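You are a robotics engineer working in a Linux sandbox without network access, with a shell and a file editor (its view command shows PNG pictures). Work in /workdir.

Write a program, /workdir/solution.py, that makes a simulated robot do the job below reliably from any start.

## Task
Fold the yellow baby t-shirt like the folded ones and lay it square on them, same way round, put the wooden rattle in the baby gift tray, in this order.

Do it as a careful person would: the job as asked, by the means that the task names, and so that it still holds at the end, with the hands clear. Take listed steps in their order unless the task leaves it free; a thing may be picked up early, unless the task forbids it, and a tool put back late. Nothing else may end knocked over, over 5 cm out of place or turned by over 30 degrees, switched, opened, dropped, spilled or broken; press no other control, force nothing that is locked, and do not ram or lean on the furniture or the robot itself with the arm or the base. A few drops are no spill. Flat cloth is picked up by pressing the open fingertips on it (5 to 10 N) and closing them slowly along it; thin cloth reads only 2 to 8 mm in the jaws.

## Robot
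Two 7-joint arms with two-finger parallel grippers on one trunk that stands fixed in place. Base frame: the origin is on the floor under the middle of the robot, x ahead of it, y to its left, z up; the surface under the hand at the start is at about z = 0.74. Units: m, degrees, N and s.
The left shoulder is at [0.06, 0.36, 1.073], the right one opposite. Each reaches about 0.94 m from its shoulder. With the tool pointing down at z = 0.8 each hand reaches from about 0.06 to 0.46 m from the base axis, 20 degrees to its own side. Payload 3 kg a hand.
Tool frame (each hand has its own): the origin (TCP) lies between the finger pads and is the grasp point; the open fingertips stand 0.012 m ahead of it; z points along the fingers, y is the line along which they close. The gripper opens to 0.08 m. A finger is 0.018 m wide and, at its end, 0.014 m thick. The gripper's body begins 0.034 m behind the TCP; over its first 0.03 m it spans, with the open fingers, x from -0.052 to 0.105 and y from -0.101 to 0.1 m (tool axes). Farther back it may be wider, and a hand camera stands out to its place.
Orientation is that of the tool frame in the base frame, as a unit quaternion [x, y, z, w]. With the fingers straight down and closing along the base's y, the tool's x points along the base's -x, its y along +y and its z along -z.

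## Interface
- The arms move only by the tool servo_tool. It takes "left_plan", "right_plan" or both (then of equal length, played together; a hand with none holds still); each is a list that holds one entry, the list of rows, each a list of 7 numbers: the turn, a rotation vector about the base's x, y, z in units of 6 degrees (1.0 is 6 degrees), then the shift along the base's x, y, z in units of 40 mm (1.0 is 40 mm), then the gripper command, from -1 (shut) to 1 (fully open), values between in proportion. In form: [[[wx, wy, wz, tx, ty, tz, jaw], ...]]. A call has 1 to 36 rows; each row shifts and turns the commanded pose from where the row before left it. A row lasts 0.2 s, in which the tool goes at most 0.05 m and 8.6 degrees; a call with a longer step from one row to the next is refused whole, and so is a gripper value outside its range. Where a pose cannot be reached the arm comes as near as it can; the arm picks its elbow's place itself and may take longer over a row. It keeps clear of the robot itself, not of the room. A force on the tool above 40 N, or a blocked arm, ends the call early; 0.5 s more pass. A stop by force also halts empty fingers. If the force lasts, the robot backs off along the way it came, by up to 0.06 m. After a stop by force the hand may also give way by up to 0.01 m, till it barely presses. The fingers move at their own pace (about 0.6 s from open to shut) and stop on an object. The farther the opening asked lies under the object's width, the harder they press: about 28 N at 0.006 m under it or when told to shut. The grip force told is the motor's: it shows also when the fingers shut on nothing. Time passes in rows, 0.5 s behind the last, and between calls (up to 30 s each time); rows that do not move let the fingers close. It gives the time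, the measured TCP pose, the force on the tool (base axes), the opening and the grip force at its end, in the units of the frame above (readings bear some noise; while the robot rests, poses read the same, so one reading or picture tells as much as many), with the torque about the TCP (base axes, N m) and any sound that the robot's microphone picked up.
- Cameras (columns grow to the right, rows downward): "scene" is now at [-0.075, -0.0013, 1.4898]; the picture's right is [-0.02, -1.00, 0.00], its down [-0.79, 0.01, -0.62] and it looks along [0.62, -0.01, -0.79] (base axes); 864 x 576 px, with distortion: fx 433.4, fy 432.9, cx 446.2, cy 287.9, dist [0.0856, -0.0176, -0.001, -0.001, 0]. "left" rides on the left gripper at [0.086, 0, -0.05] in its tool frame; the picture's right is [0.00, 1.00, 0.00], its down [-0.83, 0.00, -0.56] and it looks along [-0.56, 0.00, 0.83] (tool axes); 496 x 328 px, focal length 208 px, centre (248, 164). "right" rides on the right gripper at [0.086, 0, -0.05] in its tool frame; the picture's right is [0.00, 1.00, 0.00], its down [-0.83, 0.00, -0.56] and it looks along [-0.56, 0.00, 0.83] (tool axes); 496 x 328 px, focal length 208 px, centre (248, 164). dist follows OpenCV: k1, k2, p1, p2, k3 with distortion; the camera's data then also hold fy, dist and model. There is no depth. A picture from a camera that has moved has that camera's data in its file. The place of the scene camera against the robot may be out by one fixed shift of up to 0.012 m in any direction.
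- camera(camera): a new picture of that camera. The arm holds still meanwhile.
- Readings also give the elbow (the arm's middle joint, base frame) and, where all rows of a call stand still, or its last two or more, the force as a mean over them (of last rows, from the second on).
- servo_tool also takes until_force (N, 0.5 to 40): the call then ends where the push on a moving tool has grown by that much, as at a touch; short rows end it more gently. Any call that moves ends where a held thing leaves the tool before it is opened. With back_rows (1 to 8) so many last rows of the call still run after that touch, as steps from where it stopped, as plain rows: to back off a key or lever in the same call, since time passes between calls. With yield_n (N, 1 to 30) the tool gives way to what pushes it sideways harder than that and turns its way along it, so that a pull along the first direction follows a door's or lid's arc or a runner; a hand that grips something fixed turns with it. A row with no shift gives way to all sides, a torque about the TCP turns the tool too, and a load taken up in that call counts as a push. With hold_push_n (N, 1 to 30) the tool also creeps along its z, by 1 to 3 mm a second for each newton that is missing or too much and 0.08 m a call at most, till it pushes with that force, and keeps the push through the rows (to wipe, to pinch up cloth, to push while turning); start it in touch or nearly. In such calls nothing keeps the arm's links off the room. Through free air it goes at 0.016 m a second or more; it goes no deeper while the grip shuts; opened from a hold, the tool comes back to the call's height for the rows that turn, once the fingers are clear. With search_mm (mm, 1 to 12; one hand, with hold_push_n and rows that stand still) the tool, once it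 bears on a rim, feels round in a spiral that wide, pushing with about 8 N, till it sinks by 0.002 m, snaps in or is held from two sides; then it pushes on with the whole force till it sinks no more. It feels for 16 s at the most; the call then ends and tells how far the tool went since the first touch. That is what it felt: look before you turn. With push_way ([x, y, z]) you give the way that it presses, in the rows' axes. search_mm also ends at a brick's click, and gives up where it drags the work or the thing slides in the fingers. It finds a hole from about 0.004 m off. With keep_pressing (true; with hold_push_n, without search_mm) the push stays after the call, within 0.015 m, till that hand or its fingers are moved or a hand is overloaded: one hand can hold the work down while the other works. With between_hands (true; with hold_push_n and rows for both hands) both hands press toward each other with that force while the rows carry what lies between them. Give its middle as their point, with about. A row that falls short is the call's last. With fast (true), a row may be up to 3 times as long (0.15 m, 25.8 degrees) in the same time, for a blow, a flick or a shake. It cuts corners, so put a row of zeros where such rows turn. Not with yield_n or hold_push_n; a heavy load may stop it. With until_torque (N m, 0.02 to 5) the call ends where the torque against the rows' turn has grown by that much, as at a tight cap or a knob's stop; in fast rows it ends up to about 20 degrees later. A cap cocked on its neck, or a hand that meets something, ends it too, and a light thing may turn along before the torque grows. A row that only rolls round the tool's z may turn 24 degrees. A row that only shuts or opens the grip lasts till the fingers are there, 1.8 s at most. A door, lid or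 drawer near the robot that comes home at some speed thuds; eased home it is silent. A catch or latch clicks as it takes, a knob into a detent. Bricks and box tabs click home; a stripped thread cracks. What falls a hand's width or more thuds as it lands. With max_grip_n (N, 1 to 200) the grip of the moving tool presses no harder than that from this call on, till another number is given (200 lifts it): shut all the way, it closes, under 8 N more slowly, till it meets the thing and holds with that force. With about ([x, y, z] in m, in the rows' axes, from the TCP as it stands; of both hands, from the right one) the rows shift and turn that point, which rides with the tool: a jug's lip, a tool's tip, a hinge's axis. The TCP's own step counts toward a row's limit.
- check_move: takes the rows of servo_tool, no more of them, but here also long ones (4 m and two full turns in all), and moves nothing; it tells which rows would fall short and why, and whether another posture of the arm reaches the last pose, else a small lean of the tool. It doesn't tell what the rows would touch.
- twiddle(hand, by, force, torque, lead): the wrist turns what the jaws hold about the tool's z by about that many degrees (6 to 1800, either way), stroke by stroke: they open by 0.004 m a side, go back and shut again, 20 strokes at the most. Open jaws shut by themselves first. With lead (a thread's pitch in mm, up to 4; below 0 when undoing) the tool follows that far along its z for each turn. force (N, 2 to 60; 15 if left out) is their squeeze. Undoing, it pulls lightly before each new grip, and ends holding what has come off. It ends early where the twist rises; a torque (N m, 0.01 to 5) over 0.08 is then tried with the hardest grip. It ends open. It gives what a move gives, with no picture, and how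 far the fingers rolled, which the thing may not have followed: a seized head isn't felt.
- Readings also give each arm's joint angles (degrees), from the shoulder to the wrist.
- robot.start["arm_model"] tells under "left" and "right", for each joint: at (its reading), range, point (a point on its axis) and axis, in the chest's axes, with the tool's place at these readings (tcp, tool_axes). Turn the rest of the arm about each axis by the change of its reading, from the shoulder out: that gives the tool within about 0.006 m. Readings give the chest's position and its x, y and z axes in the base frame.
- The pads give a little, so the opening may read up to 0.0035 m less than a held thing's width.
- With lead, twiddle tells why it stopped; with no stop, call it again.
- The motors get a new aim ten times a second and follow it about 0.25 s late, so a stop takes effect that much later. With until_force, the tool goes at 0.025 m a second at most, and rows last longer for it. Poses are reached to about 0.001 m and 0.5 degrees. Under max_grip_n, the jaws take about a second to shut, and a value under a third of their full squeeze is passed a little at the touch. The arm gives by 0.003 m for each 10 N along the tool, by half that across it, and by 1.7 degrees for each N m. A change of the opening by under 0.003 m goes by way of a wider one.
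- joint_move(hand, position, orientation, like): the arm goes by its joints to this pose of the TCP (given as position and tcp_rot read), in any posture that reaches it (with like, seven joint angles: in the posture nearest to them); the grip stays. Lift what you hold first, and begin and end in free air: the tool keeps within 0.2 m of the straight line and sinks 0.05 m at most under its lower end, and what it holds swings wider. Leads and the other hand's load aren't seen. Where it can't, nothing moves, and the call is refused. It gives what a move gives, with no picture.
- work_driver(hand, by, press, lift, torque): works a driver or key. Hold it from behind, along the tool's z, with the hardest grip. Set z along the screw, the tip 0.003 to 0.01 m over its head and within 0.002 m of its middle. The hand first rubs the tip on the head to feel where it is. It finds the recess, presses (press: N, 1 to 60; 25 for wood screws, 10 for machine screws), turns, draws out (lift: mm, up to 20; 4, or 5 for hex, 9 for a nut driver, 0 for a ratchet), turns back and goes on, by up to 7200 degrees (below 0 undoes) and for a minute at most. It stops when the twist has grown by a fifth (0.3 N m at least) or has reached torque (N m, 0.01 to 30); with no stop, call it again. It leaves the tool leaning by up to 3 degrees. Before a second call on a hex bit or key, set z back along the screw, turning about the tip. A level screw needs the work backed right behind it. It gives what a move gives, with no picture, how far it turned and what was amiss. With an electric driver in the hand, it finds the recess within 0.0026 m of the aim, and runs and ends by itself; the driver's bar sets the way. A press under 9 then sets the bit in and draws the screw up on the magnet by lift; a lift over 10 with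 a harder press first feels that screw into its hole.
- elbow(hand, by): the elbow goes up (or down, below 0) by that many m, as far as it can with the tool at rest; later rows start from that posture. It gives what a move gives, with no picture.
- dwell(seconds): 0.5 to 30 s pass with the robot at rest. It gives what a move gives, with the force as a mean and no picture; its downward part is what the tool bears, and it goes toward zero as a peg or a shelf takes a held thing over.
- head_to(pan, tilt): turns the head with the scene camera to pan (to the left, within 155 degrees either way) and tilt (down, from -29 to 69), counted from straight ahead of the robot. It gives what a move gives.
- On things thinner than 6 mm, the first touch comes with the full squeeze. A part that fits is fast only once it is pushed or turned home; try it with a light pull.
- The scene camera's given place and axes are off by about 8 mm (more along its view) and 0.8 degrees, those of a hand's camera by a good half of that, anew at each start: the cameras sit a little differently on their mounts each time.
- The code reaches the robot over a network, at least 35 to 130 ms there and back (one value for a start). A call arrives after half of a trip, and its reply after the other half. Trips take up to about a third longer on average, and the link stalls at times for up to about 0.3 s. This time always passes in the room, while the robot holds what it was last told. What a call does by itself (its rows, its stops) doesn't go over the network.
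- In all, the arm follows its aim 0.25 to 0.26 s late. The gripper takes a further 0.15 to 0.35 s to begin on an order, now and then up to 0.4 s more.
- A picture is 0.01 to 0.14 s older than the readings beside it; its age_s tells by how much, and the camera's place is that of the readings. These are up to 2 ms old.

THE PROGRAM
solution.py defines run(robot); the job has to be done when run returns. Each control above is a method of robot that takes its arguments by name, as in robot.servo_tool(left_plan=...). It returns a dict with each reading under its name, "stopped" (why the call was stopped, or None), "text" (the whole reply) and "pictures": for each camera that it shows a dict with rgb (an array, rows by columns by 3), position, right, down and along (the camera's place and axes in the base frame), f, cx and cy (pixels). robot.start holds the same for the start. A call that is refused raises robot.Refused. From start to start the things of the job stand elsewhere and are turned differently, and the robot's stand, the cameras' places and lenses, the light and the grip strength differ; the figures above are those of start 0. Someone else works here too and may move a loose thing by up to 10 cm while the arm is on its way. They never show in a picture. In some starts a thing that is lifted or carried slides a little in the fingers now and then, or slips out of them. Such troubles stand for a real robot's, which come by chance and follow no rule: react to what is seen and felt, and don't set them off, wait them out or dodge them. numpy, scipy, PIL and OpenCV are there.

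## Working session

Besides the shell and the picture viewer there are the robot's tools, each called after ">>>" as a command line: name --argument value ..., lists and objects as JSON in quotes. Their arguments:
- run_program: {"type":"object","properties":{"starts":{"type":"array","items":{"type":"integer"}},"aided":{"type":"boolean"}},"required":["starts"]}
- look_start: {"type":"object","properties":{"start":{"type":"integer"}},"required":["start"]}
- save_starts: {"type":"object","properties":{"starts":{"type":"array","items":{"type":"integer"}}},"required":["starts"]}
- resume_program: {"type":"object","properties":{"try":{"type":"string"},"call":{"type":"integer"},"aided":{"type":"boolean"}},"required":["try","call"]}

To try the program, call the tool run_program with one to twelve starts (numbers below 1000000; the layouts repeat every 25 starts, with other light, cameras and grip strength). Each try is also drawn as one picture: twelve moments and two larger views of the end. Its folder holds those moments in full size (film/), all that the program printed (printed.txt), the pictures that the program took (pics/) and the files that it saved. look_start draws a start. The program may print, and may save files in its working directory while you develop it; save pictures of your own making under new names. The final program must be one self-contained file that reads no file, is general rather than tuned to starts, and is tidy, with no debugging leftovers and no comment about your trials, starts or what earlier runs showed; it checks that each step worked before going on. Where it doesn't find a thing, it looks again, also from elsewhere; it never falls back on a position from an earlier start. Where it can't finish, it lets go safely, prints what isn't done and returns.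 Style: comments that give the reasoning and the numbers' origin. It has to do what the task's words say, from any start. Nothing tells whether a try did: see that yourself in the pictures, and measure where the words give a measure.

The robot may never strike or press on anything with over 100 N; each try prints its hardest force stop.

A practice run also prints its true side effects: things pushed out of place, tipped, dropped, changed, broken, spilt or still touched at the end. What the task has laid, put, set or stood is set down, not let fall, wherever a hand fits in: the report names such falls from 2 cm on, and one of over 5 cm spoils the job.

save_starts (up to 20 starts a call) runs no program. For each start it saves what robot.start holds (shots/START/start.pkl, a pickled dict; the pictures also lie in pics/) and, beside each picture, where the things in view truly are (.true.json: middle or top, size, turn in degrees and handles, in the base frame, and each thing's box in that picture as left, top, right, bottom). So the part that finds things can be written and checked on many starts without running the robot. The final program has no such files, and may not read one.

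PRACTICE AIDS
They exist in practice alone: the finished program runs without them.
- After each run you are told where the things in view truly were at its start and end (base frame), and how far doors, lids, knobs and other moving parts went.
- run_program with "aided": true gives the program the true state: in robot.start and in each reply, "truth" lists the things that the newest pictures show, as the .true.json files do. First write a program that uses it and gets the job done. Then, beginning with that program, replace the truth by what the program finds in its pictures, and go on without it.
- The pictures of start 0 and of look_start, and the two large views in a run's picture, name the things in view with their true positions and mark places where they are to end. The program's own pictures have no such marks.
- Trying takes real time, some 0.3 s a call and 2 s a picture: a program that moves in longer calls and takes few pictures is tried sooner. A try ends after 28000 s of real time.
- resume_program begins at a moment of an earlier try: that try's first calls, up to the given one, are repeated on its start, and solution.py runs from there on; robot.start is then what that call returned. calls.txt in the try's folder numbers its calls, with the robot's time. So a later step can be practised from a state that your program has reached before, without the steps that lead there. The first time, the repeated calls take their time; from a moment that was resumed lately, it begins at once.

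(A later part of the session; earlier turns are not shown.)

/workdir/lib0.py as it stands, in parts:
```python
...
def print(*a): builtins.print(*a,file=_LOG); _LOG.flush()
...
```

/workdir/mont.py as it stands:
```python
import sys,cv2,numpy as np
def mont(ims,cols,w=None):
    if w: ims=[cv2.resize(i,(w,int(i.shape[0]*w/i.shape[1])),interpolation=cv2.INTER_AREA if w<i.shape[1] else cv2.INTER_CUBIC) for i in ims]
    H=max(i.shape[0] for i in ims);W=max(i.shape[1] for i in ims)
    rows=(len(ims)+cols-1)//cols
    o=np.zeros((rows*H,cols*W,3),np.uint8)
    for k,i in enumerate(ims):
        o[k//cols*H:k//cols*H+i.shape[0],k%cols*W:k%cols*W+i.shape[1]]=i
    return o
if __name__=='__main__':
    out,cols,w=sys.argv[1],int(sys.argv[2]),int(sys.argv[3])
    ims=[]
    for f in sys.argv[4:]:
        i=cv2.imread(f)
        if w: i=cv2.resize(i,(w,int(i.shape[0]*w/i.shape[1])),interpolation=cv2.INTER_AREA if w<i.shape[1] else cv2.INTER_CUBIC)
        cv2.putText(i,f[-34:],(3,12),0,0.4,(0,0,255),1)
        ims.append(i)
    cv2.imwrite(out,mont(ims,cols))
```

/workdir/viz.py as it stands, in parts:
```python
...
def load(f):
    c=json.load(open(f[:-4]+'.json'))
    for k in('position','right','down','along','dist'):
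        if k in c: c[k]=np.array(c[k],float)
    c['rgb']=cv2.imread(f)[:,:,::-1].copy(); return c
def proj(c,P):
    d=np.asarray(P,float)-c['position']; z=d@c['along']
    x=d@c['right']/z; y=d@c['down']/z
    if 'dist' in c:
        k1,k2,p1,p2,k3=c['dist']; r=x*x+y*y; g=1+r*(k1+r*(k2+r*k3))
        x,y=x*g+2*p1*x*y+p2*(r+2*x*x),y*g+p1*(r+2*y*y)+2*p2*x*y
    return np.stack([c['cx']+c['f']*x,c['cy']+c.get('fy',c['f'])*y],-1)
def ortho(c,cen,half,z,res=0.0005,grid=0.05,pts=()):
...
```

>>> run_program --starts '[1,4,5,6,9,10]' --aided true

```text
start 1: the program ran to its end; ended at 24 s after 21 calls; force stops 0; side effects: none; picture: runs/022_start1/film.png
truly, at the start (base frame, m): yellow baby t-shirt middle [0.587, -0.08, 0.761], its own corners (two of the hem, then the upper outer ends) [[0.524, -0.158, 0.742], [0.575, -0.144, 0.761], [0.679, -0.161, 0.743], [0.551, 0.013, 0.741]], the middle of its top edge [0.673, -0.111, 0.748], 27% lying open; wooden rattle middle [0.831, 0.087, 0.76], turned 116.0 degrees; tray top [0.583, 0.189, 0.745], turned -97.0 degrees; folded baby t-shirt middle [0.637, 0.181, 0.775], turned -96.0 degrees; long lavender rose middle [0.796, 0.368, 0.754], turned 180.0 degrees; baby gift tray middle [0.583, 0.189, 0.751], turned -97.0 degrees; folded baby t-shirt middle [0.637, 0.176, 0.755], turned -97.0 degrees; long lavender rose middle [0.796, 0.457, 0.754], turned 180.0 degrees; short lavender rose middle [0.674, 0.412, 0.754], turned 0.0 degrees; short lavender rose middle [0.674, 0.502, 0.754], turned 0.0 degrees; short lavender rose middle [0.675, 0.562, 0.754], turned 0.0 degrees
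truly, at the end (base frame, m): yellow baby t-shirt middle [0.587, -0.08, 0.761], its own corners (two of the hem, then the upper outer ends) [[0.524, -0.158, 0.742], [0.575, -0.144, 0.761], [0.679, -0.161, 0.743], [0.551, 0.013, 0.741]], the middle of its top edge [0.673, -0.111, 0.748], 27% lying open; wooden rattle middle [0.831, 0.087, 0.76], turned 116.0 degrees; tray top [0.583, 0.189, 0.745], turned -97.0 degrees; folded baby t-shirt middle [0.637, 0.181, 0.775], turned -96.0 degrees; folded baby t-shirt middle [0.637, 0.176, 0.755], turned -97.0 degrees; baby gift tray middle [0.583, 0.189, 0.751], turned -97.0 degrees; handle peg middle [0.665, -0.531, 0.771], turned -90.0 degrees; handle peg middle [0.665, -0.579, 0.771], turned -90.0 degrees; peg block middle [0.665, -0.555, 0.757], turned -90.0 degrees; long lavender rose middle [0.796, 0.368, 0.754], turned 180.0 degrees; short lavender rose middle [0.674, 0.412, 0.754], turned 0.0 degrees; short divider middle [0.775, -0.555, 0.768], turned 0.0 degrees; long lavender rose middle [0.796, 0.457, 0.754], turned 180.0 degrees; short lavender rose middle [0.674, 0.502, 0.754], turned 0.0 degrees

start 4: the program ran to its end; ended at 23 s after 21 calls; force stops 0; side effects: none; picture: runs/022_start4/film.png
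truly, at the start (base frame, m): yellow baby t-shirt middle [0.494, -0.116, 0.761], its own corners (two of the hem, then the upper outer ends) [[0.41, -0.171, 0.742], [0.463, -0.173, 0.761], [0.556, -0.222, 0.743], [0.49, -0.016, 0.741]], the middle of its top edge [0.567, -0.172, 0.748], 27% lying open; wooden rattle middle [0.783, 0.171, 0.76], turned 179.0 degrees; tray top [0.476, 0.18, 0.745], turned -86.0 degrees; folded baby t-shirt middle [0.531, 0.182, 0.775], turned -86.0 degrees; folded baby t-shirt middle [0.533, 0.185, 0.755], turned -87.0 degrees; long lavender rose middle [0.696, 0.368, 0.754], turned 180.0 degrees; baby gift tray middle [0.476, 0.18, 0.751], turned -86.0 degrees; long lavender rose middle [0.696, 0.457, 0.754], turned 180.0 degrees; short lavender rose middle [0.574, 0.412, 0.754], turned 0.0 degrees; short lavender rose middle [0.574, 0.502, 0.754], turned 0.0 degrees; handle peg middle [0.565, -0.531, 0.771], turned -90.0 degrees; short lavender rose middle [0.575, 0.562, 0.754], turned 0.0 degrees; long divider middle [0.75, -0.519, 0.768], turned 0.0 degrees; short divider middle [0.675, -0.555, 0.768], turned 0.0 degrees; peg block middle [0.565, -0.555, 0.757], turned -90.0 degrees; handle peg middle [0.565, -0.579, 0.771], turned -90.0 degrees
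truly, at the end (base frame, m): yellow baby t-shirt middle [0.494, -0.116, 0.761], its own corners (two of the hem, then the upper outer ends) [[0.41, -0.171, 0.742], [0.463, -0.173, 0.761], [0.556, -0.222, 0.743], [0.49, -0.016, 0.741]], the middle of its top edge [0.567, -0.172, 0.748], 27% lying open; wooden rattle middle [0.783, 0.171, 0.76], turned 179.0 degrees; tray top [0.476, 0.18, 0.745], turned -86.0 degrees; folded baby t-shirt middle [0.531, 0.182, 0.775], turned -86.0 degrees; folded baby t-shirt middle [0.533, 0.185, 0.755], turned -87.0 degrees; handle peg middle [0.565, -0.531, 0.771], turned -90.0 degrees; handle peg middle [0.565, -0.579, 0.771], turned -90.0 degrees; peg block middle [0.565, -0.555, 0.757], turned -90.0 degrees; short lavender rose middle [0.574, 0.412, 0.754], turned 0.0 degrees; baby gift tray middle [0.476, 0.18, 0.751], turned -86.0 degrees; long lavender rose middle [0.696, 0.368, 0.754], turned 180.0 degrees; short divider middle [0.675, -0.555, 0.768], turned 0.0 degrees; long lavender rose middle [0.696, 0.457, 0.754], turned 180.0 degrees; short lavender rose middle [0.574, 0.502, 0.754], turned 0.0 degrees; long divider middle [0.75, -0.519, 0.768], turned 0.0 degrees; short divider middle [0.75, -0.591, 0.768], turned 0.0 degrees

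start 5: the program ran to its end; ended at 25 s after 21 calls; force stops 0; side effects: none; picture: runs/022_start5/film.png
truly, at the start (base frame, m): yellow baby t-shirt middle [0.516, -0.098, 0.762], its own corners (two of the hem, then the upper outer ends) [[0.433, -0.16, 0.742], [0.488, -0.157, 0.76], [0.585, -0.201, 0.743], [0.505, 0.001, 0.755]], the middle of its top edge [0.591, -0.153, 0.749], 26% lying open; wooden rattle middle [0.8, 0.051, 0.76], turned 61.0 degrees; tray top [0.47, 0.103, 0.745], turned -70.0 degrees; folded baby t-shirt middle [0.522, 0.121, 0.775], turned -69.0 degrees; short lavender rose middle [0.524, 0.362, 0.754], turned 0.0 degrees; folded baby t-shirt middle [0.522, 0.127, 0.755], turned -70.0 degrees; long lavender rose middle [0.646, 0.318, 0.754], turned 180.0 degrees; handle peg middle [0.515, -0.581, 0.771], turned -90.0 degrees; baby gift tray middle [0.47, 0.103, 0.751], turned -70.0 degrees; long lavender rose middle [0.646, 0.407, 0.754], turned 180.0 degrees; short lavender rose middle [0.524, 0.452, 0.754], turned 0.0 degrees; short divider middle [0.625, -0.605, 0.768], turned 0.0 degrees; peg block middle [0.515, -0.605, 0.757], turned -90.0 degrees; handle peg middle [0.515, -0.629, 0.771], turned -90.0 degrees; long divider middle [0.7, -0.569, 0.768], turned 0.0 degrees; short lavender rose middle [0.525, 0.512, 0.754], turned 0.0 degrees
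truly, at the end (base frame, m): yellow baby t-shirt middle [0.516, -0.098, 0.762], its own corners (two of the hem, then the upper outer ends) [[0.433, -0.16, 0.742], [0.488, -0.157, 0.76], [0.585, -0.201, 0.743], [0.505, 0.001, 0.755]], the middle of its top edge [0.591, -0.153, 0.749], 26% lying open; wooden rattle middle [0.8, 0.051, 0.76], turned 61.0 degrees; tray top [0.47, 0.103, 0.745], turned -70.0 degrees; handle peg middle [0.515, -0.581, 0.771], turned -90.0 degrees; folded baby t-shirt middle [0.522, 0.121, 0.775], turned -69.0 degrees; handle peg middle [0.515, -0.629, 0.771], turned -90.0 degrees; peg block middle [0.515, -0.605, 0.757], turned -90.0 degrees; folded baby t-shirt middle [0.522, 0.127, 0.755], turned -70.0 degrees; short divider middle [0.625, -0.605, 0.768], turned 0.0 degrees; baby gift tray middle [0.47, 0.103, 0.751], turned -70.0 degrees; long divider middle [0.7, -0.569, 0.768], turned 0.0 degrees; short lavender rose middle [0.524, 0.362, 0.754], turned 0.0 degrees; short divider middle [0.7, -0.641, 0.768], turned 0.0 degrees; divider stand middle [0.7, -0.605, 0.749], turned 0.0 degrees; long lavender rose middle [0.646, 0.318, 0.754], turned 180.0 degrees; short divider middle [0.775, -0.605, 0.768], turned 0.0 degrees

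start 6: the program ran to its end; ended at 24 s after 21 calls; force stops 0; side effects: none; picture: runs/022_start6/film.png
truly, at the start (base frame, m): yellow baby t-shirt middle [0.467, -0.231, 0.761], its own corners (two of the hem, then the upper outer ends) [[0.44, -0.328, 0.742], [0.481, -0.295, 0.761], [0.583, -0.27, 0.743], [0.397, -0.16, 0.741]], the middle of its top edge [0.558, -0.226, 0.748], 27% lying open; wooden rattle middle [0.739, 0.199, 0.76], turned 69.0 degrees; tray top [0.463, 0.083, 0.745], turned -86.0 degrees; folded baby t-shirt middle [0.518, 0.085, 0.775], turned -86.0 degrees; long lavender rose middle [0.646, 0.318, 0.754], turned 180.0 degrees; folded baby t-shirt middle [0.52, 0.088, 0.755], turned -87.0 degrees; baby gift tray middle [0.463, 0.083, 0.751], turned -86.0 degrees; long lavender rose middle [0.646, 0.407, 0.754], turned 180.0 degrees; short lavender rose middle [0.524, 0.362, 0.754], turned 0.0 degrees; short lavender rose middle [0.524, 0.452, 0.754], turned 0.0 degrees; handle peg middle [0.515, -0.581, 0.771], turned -90.0 degrees; short lavender rose middle [0.524, 0.512, 0.754], turned 0.0 degrees; long divider middle [0.7, -0.569, 0.768], turned 0.0 degrees; short divider middle [0.625, -0.605, 0.768], turned 0.0 degrees
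truly, at the end (base frame, m): yellow baby t-shirt middle [0.467, -0.231, 0.761], its own corners (two of the hem, then the upper outer ends) [[0.44, -0.328, 0.742], [0.481, -0.295, 0.761], [0.583, -0.27, 0.743], [0.397, -0.16, 0.741]], the middle of its top edge [0.558, -0.226, 0.748], 27% lying open; wooden rattle middle [0.739, 0.199, 0.76], turned 69.0 degrees; tray top [0.463, 0.083, 0.745], turned -86.0 degrees; folded baby t-shirt middle [0.518, 0.085, 0.775], turned -86.0 degrees; short lavender rose middle [0.524, 0.362, 0.754], turned 0.0 degrees; handle peg middle [0.515, -0.581, 0.771], turned -90.0 degrees; folded baby t-shirt middle [0.52, 0.088, 0.755], turned -87.0 degrees; long lavender rose middle [0.646, 0.318, 0.754], turned 180.0 degrees; handle peg middle [0.515, -0.629, 0.771], turned -90.0 degrees; peg block middle [0.515, -0.605, 0.757], turned -90.0 degrees; baby gift tray middle [0.463, 0.083, 0.751], turned -86.0 degrees; short lavender rose middle [0.524, 0.452, 0.754], turned 0.0 degrees; long lavender rose middle [0.646, 0.407, 0.754], turned 180.0 degrees; short divider middle [0.625, -0.605, 0.768], turned 0.0 degrees; long divider middle [0.7, -0.569, 0.768], turned 0.0 degrees; short lavender rose middle [0.524, 0.512, 0.754], turned 0.0 degrees

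start 9: the program ran to its end; ended at 24 s after 21 calls; force stops 0; side effects: none; picture: runs/022_start9/film.png
truly, at the start (base frame, m): yellow baby t-shirt middle [0.462, -0.128, 0.761], its own corners (two of the hem, then the upper outer ends) [[0.383, -0.191, 0.742], [0.436, -0.188, 0.761], [0.534, -0.228, 0.743], [0.447, -0.03, 0.741]], the middle of its top edge [0.539, -0.177, 0.748], 27% lying open; wooden rattle middle [0.735, 0.072, 0.76], turned 179.0 degrees; tray top [0.423, 0.119, 0.745], turned -91.0 degrees; folded baby t-shirt middle [0.477, 0.116, 0.775], turned -91.0 degrees; long lavender rose middle [0.646, 0.318, 0.754], turned 180.0 degrees; folded baby t-shirt middle [0.477, 0.116, 0.755], turned -92.0 degrees; baby gift tray middle [0.423, 0.119, 0.751], turned -91.0 degrees; short lavender rose middle [0.524, 0.362, 0.754], turned 0.0 degrees; long lavender rose middle [0.646, 0.407, 0.754], turned 180.0 degrees; short lavender rose middle [0.524, 0.452, 0.754], turned 0.0 degrees; short lavender rose middle [0.525, 0.512, 0.754], turned 0.0 degrees; handle peg middle [0.515, -0.581, 0.771], turned -90.0 degrees; peg block middle [0.515, -0.605, 0.757], turned -90.0 degrees; handle peg middle [0.515, -0.629, 0.771], turned -90.0 degrees; short lavender rose middle [0.525, 0.572, 0.754], turned 0.0 degrees
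truly, at the end (base frame, m): yellow baby t-shirt middle [0.462, -0.128, 0.761], its own corners (two of the hem, then the upper outer ends) [[0.383, -0.191, 0.742], [0.436, -0.188, 0.761], [0.534, -0.228, 0.743], [0.447, -0.03, 0.741]], the middle of its top edge [0.539, -0.177, 0.748], 27% lying open; wooden rattle middle [0.735, 0.072, 0.76], turned 179.0 degrees; tray top [0.423, 0.119, 0.745], turned -91.0 degrees; folded baby t-shirt middle [0.477, 0.116, 0.775], turned -91.0 degrees; handle peg middle [0.515, -0.581, 0.771], turned -90.0 degrees; folded baby t-shirt middle [0.477, 0.116, 0.755], turned -92.0 degrees; handle peg middle [0.515, -0.629, 0.771], turned -90.0 degrees; peg block middle [0.515, -0.605, 0.757], turned -90.0 degrees; baby gift tray middle [0.423, 0.119, 0.751], turned -91.0 degrees; short divider middle [0.625, -0.605, 0.768], turned 0.0 degrees; long lavender rose middle [0.646, 0.318, 0.754], turned 180.0 degrees; short lavender rose middle [0.524, 0.362, 0.754], turned 0.0 degrees; long divider middle [0.7, -0.569, 0.768], turned 0.0 degrees; short divider middle [0.7, -0.641, 0.768], turned 0.0 degrees; divider stand middle [0.7, -0.605, 0.749], turned 0.0 degrees; long lavender rose middle [0.646, 0.407, 0.754], turned 180.0 degrees

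start 10: the program ran to its end; ended at 22 s after 21 calls; force stops 0; side effects: none; picture: runs/022_start10/film.png
truly, at the start (base frame, m): yellow baby t-shirt middle [0.424, -0.129, 0.761], its own corners (two of the hem, then the upper outer ends) [[0.362, -0.208, 0.742], [0.413, -0.193, 0.761], [0.517, -0.209, 0.743], [0.387, -0.036, 0.741]], the middle of its top edge [0.511, -0.158, 0.748], 27% lying open; wooden rattle middle [0.777, 0.128, 0.76], turned 122.0 degrees; tray top [0.492, 0.13, 0.745], turned -93.0 degrees; folded baby t-shirt middle [0.546, 0.126, 0.775], turned -92.0 degrees; folded baby t-shirt middle [0.546, 0.124, 0.755], turned -93.0 degrees; short lavender rose middle [0.524, 0.362, 0.754], turned 0.0 degrees; long lavender rose middle [0.646, 0.318, 0.754], turned 180.0 degrees; baby gift tray middle [0.492, 0.13, 0.751], turned -93.0 degrees; long lavender rose middle [0.646, 0.407, 0.754], turned 180.0 degrees; short lavender rose middle [0.524, 0.452, 0.754], turned 0.0 degrees; short lavender rose middle [0.524, 0.512, 0.754], turned 0.0 degrees
truly, at the end (base frame, m): yellow baby t-shirt middle [0.424, -0.129, 0.761], its own corners (two of the hem, then the upper outer ends) [[0.362, -0.208, 0.742], [0.413, -0.193, 0.761], [0.517, -0.209, 0.743], [0.387, -0.036, 0.741]], the middle of its top edge [0.511, -0.158, 0.748], 27% lying open; wooden rattle middle [0.777, 0.128, 0.76], turned 122.0 degrees; tray top [0.492, 0.13, 0.745], turned -93.0 degrees; folded baby t-shirt middle [0.546, 0.126, 0.775], turned -92.0 degrees; folded baby t-shirt middle [0.546, 0.124, 0.755], turned -93.0 degrees; handle peg middle [0.515, -0.581, 0.771], turned -90.0 degrees; handle peg middle [0.515, -0.629,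 0.771], turned -90.0 degrees; peg block middle [0.515, -0.605, 0.757], turned -90.0 degrees; baby gift tray middle [0.492, 0.13, 0.751], turned -93.0 degrees; short lavender rose middle [0.524, 0.362, 0.754], turned 0.0 degrees; short divider middle [0.625, -0.605, 0.768], turned 0.0 degrees; long lavender rose middle [0.646, 0.318, 0.754], turned 180.0 degrees; long divider middle [0.7, -0.569, 0.768], turned 0.0 degrees; short divider middle [0.7, -0.641, 0.768], turned 0.0 degrees; short lavender rose middle [0.524, 0.452, 0.754], turned 0.0 degrees; divider stand middle [0.7, -0.605, 0.749], turned 0.0 degrees
```

```bash
cd /workdir; for d in $(ls -d runs/* | tail -6); do echo $d; tail -n 2 $d/log.txt | cut -c1-200; ls -l --time-style=full-iso $d/data.pkl; done
```

```text
runs/022_start1
[4.4, -21.1, 4.5, 152.0, 2.0, 49.1, 7.3] [-3.4, -17.8, -16.7, 148.7, -6.4, 48.8, -14.7]
26.999140977859497
-rw-r--r-- 1 agent agent 6870793 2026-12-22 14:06:20.561298246 +0000 runs/022_start1/data.pkl
runs/022_start10
[5.2, -21.2, 3.5, 152.3, 1.6, 48.9, 7.7] [-7.0, -18.0, -12.9, 148.9, -4.8, 48.8, -16.3]
24.96888542175293
-rw-r--r-- 1 agent agent 6871336 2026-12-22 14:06:28.361298531 +0000 runs/022_start10/data.pkl
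runs/022_start4
[6.0, -21.7, 2.7, 152.7, 1.3, 48.9, 7.4] [-7.5, -17.6, -12.2, 148.0, -4.7, 49.5, -16.4]
25.264814376831055
-rw-r--r-- 1 agent agent 6871335 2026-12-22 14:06:21.289298272 +0000 runs/022_start4/data.pkl
runs/022_start5
[5.7, -21.2, 2.9, 152.2, 1.5, 48.9, 7.5] [-8.3, -17.9, -11.9, 149.1, -4.8, 48.7, -16.2]
24.80124044418335
-rw-r--r-- 1 agent agent 6871330 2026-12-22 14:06:16.157298085 +0000 runs/022_start5/data.pkl
runs/022_start6
[7.2, -21.0, 1.6, 152.4, 0.4, 48.5, 8.2] [-7.5, -17.9, -11.8, 148.9, -5.2, 49.2, -15.2]
25.04535174369812
-rw-r--r-- 1 agent agent 6871347 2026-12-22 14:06:30.165951825 +0000 runs/022_start6/data.pkl
runs/022_start9
[7.1, -20.5, 1.6, 151.9, 0.6, 48.7, 8.2] [-7.5, -18.5, -12.6, 149.2, -5.3, 48.9, -16.1]
24.094037532806396
-rw-r--r-- 1 agent agent 6871335 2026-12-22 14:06:35.625503910 +0000 runs/022_start9/data.pkl
```

```bash
cd /workdir; cat > t3.py <<'E'
from viz import *
import pickle
ims=[]
Ds=[pickle.load(open(f,'rb')) for f in sorted(glob.glob('runs/022*/data.pkl'))]
for k,n,z,hf in(('heap','yellow',0.75,0.16),('stack','folded',0.785,0.16),('rattle','rattle',0.755,0.08)):
  for D in Ds:
    c={a:(np.array(b) if isinstance(b,list) else b) for a,b in D[k].items()}; t=[t for t in D['truth'] if n in t['name']][0]
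    im=ortho(c,t['centre'],hf,z,hf/160,0,t.get('own_corners',[t['centre'][:2]])); ims.append(im)
cv2.imwrite('v/b.jpg',mont(ims,6)); print({a:b for a,b in D['heap'].items() if a!='rgb'})
E
python3 t3.py
```

```text
{'position': array([ 0.4629, -0.1266,  1.0614]), 'right': array([ 0.0051,  1.    , -0.0027]), 'down': array([ 1.    , -0.0051,  0.0025]), 'along': array([ 0.0025, -0.0027, -1.    ]), 'f': 208.0, 'cx': 248.0, 'cy': 164.0, 'age_s': 0.039}
```

View /workdir/v/b.jpg

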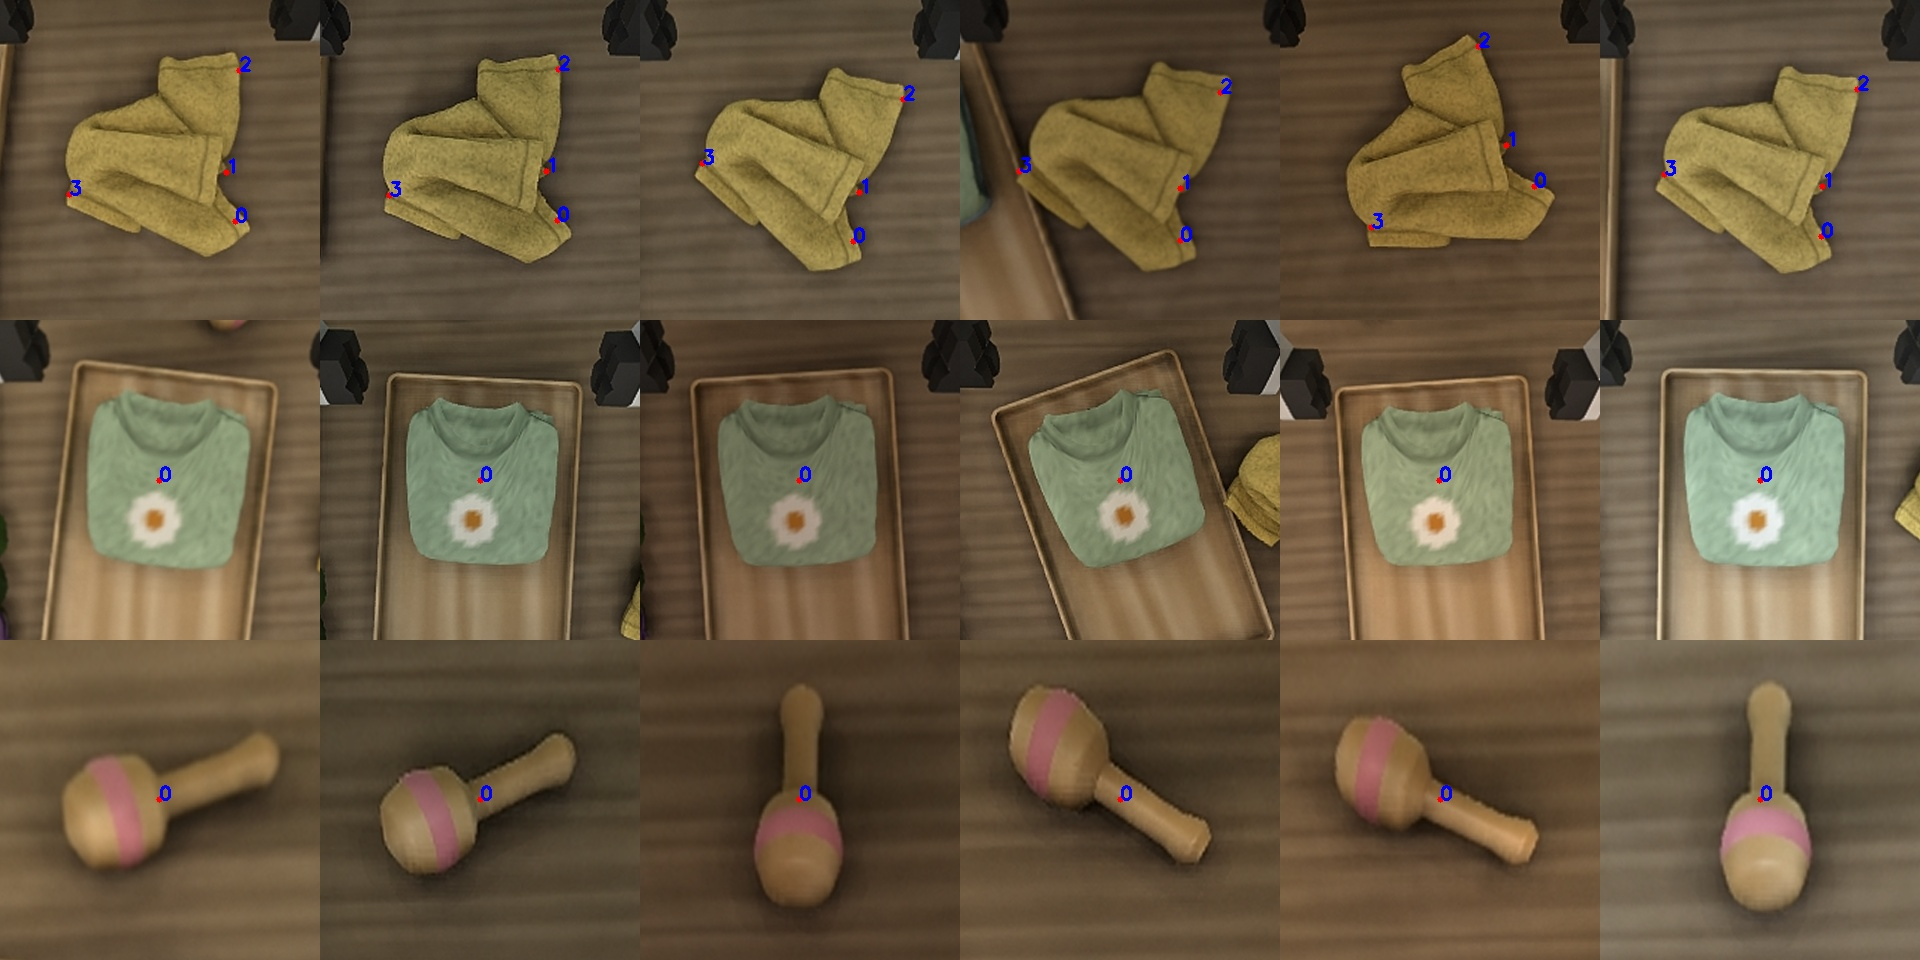

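```bash
cd /workdir; cat > t4.py <<'E'
from viz import *
import pickle
np.set_printoptions(precision=2,suppress=True,linewidth=200)
Ds=[pickle.load(open(f,'rb')) for f in sorted(glob.glob('runs/022*/data.pkl'))]
def feat(c,P):
    uv=proj(c,P).astype(int); ok=(uv[:,0]>=0)&(uv[:,0]<c['rgb'].shape[1])&(uv[:,1]>=0)&(uv[:,1]<c['rgb'].shape[0]); uv=uv[ok]
    if not len(uv): return np.full(3,np.nan)
    x=np.log(c['rgb'][uv[:,1],uv[:,0]]+4.); return np.median(np.c_[x[:,0]-x[:,1],x[:,1]-x[:,2],x[:,1]],0)
rs=np.random.RandomState(0)
def box(c,r): return np.array(c)+rs.uniform(-1,1,(400,3))*[r,r,0]
for D in Ds:
    f=lambda n:[t for t in D['truth'] if n in t['name']][0]
    r=f('rattle'); a=np.radians(r['yaw']); ax=np.array([np.cos(a),np.sin(a),0]); tr=np.array(f('gift')['centre'])
    for k in ('scene',('right',0),('left',3),'rattle'):
        c={a:(np.array(b) if isinstance(b,list) else b) for a,b in D[k].items()}
        t=feat(c,box([0.65,0,0.74],0.27))
        print(str(k)[:7].ljust(7),t,'Y',feat(c,box(f('yellow')['centre'],0.03))-t,'G',feat(c,box(f('folded')['centre'],0.05))-t,'tray',feat(c,box(tr-[0.1,0,0],0.02))-t,'pink',feat(c,box(r['centre']+ax*0.027+[0,0,0.02],0.002))-t,'wood',feat(c,box(r['centre']-ax*0.03,0.002))-t,'floor',feat(c,box([0.15,-0.1,0.74],0.02))-t)
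E
python3 t4.py
```

```text
scene   [0.13 0.29 4.6 ] Y [-0.02  0.31  0.38] G [-0.27 -0.08  0.55] tray [0.   0.03 0.2 ] pink [ 0.17 -0.21  0.34] wood [0.03 0.06 0.31] floor [-0.13 -0.22 -0.59]
('right [0.18 0.31 4.47] Y [-0.03  0.28  0.32] G [-0.29 -0.03  0.31] tray [ 0.   -0.01  0.5 ] pink [nan nan nan] wood [nan nan nan] floor [-0.15 -0.24 -0.75]
('left' [0.18 0.33 4.65] Y [-0.02  0.33  0.28] G [-0.28 -0.06  0.29] tray [ 0.   -0.    0.31] pink [0.06 0.05 0.4 ] wood [0.03 0.08 0.42] floor [nan nan nan]
rattle  [0.19 0.32 4.63] Y [nan nan nan] G [-0.28 -0.07  0.55] tray [nan nan nan] pink [ 0.26 -0.29  0.08] wood [0.05 0.18 0.1 ] floor [nan nan nan]
scene   [0.14 0.28 4.37] Y [-0.02  0.32  0.39] G [-0.28 -0.08  0.55] tray [-0.   -0.01  0.52] pink [0.01 0.04 0.42] wood [-0.01  0.06 -0.66] floor [-0.14 -0.26 -0.61]
('right [0.13 0.25 4.36] Y [-0.02  0.34  0.45] G [-0.27 -0.06  0.53] tray [0.01 0.02 0.5 ] pink [nan nan nan] wood [nan nan nan] floor [-0.1  -0.23 -0.75]
('left' [0.14 0.29 4.41] Y [0.   0.34 0.41] G [-0.28 -0.08  0.56] tray [ 0.01 -0.01  0.48] pink [ 0.23 -0.23  0.28] wood [0.04 0.14 0.41] floor [nan nan nan]
rattle  [0.15 0.3  4.33] Y [nan nan nan] G [nan nan nan] tray [nan nan nan] pink [ 0.28 -0.33  0.19] wood [0.06 0.17 0.23] floor [nan nan nan]
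scene   [0.17 0.28 4.38] Y [-0.03  0.31  0.42] G [-0.29 -0.06  0.42] tray [-0.   0.   0.4] pink [0.11 0.02 0.16] wood [0.04 0.13 0.42] floor [-0.13 -0.23 -0.58]
('right [0.15 0.28 4.3 ] Y [-0.03  0.31  0.5 ] G [-0.27 -0.07  0.58] tray [0.03 0.03 0.45] pink [nan nan nan] wood [nan nan nan] floor [-0.17 -0.28 -0.72]
('left' [0.24 0.33 4.34] Y [-0.02  0.31  0.48] G [-0.28 -0.08  0.48] tray [ 0.01 -0.01  0.4 ] pink [ 0.25 -0.29  0.27] wood [0.06 0.17 0.37] floor [nan nan nan]
rattle  [0.25 0.34 4.22] Y [nan nan nan] G [nan nan nan] tray [nan nan nan] pink [ 0.27 -0.32  0.22] wood [0.03 0.21 0.2 ] floor [nan nan nan]
scene   [0.27 0.36 4.34] Y [-0.03  0.34  0.38] G [-0.3  -0.08  0.53] tray [-0.    0.01  0.48] pink [ 0.21 -0.29  0.41] wood [0.01 0.05 0.5 ] floor [-0.13 -0.25 -0.52]
('right [0.2  0.3  4.26] Y [-0.02  0.36  0.4 ] G [-0.27 -0.07  0.52] tray [0.03 0.06 0.41] pink [nan nan nan] wood [nan nan nan] floor [-0.14 -0.27 -0.74]
('left' [0.21 0.35 4.32] Y [-0.03  0.31  0.54] G [-0.29 -0.1   0.65] tray [nan nan nan] pink [ 0.13 -0.18  0.37] wood [0.05 0.09 0.24] floor [nan nan nan]
rattle  [0.21 0.34 4.41] Y [nan nan nan] G [nan nan nan] tray [nan nan nan] pink [0.09 0.12 0.21] wood [0.04 0.15 0.44] floor [nan nan nan]
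scene   [0.24 0.38 4.51] Y [-0.03  0.32  0.37] G [-0.28 -0.08  0.51] tray [-0.01 -0.01  0.49] pink [0.06 0.14 0.27] wood [ 0.17  0.38 -0.66] floor [-0.12 -0.24 -0.54]
('right [0.25 0.39 4.22] Y [-0.03  0.31  0.48] G [-0.28 -0.08  0.44] tray [0.   0.01 0.4 ] pink [nan nan nan] wood [ 0.05  0.19 -0.08] floor [-0.12 -0.24 -0.85]
('left' [0.24 0.34 4.57] Y [nan nan nan] G [-0.28 -0.08  0.59] tray [nan nan nan] pink [ 0.21 -0.25  0.3 ] wood [ 0.06  0.16 -0.17] floor [nan nan nan]
rattle  [0.24 0.36 4.55] Y [nan nan nan] G [nan nan nan] tray [nan nan nan] pink [ 0.26 -0.29  0.03] wood [0.03 0.14 0.2 ] floor [nan nan nan]
scene   [0.16 0.23 4.56] Y [-0.02  0.31  0.42] G [-0.27 -0.05  0.47] tray [0.   0.02 0.49] pink [0.04 0.1  0.38] wood [0.03 0.1  0.41] floor [-0.11 -0.23 -0.54]
('right [0.14 0.24 4.54] Y [-0.02  0.3   0.44] G [-0.26 -0.06  0.51] tray [0.01 0.02 0.46] pink [-0.14 -0.23  0.62] wood [nan nan nan] floor [-0.1  -0.22 -0.74]
('left' [0.11 0.21 4.72] Y [-0.03  0.29  0.53] G [-0.26 -0.07  0.57] tray [nan nan nan] pink [ 0.26 -0.28  0.17] wood [ 0.09  0.2  -0.46] floor [nan nan nan]
rattle  [0.11 0.21 4.72] Y [nan nan nan] G [nan nan nan] tray [nan nan nan] pink [ 0.26 -0.29  0.22] wood [0.05 0.2  0.17] floor [nan nan nan]
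```

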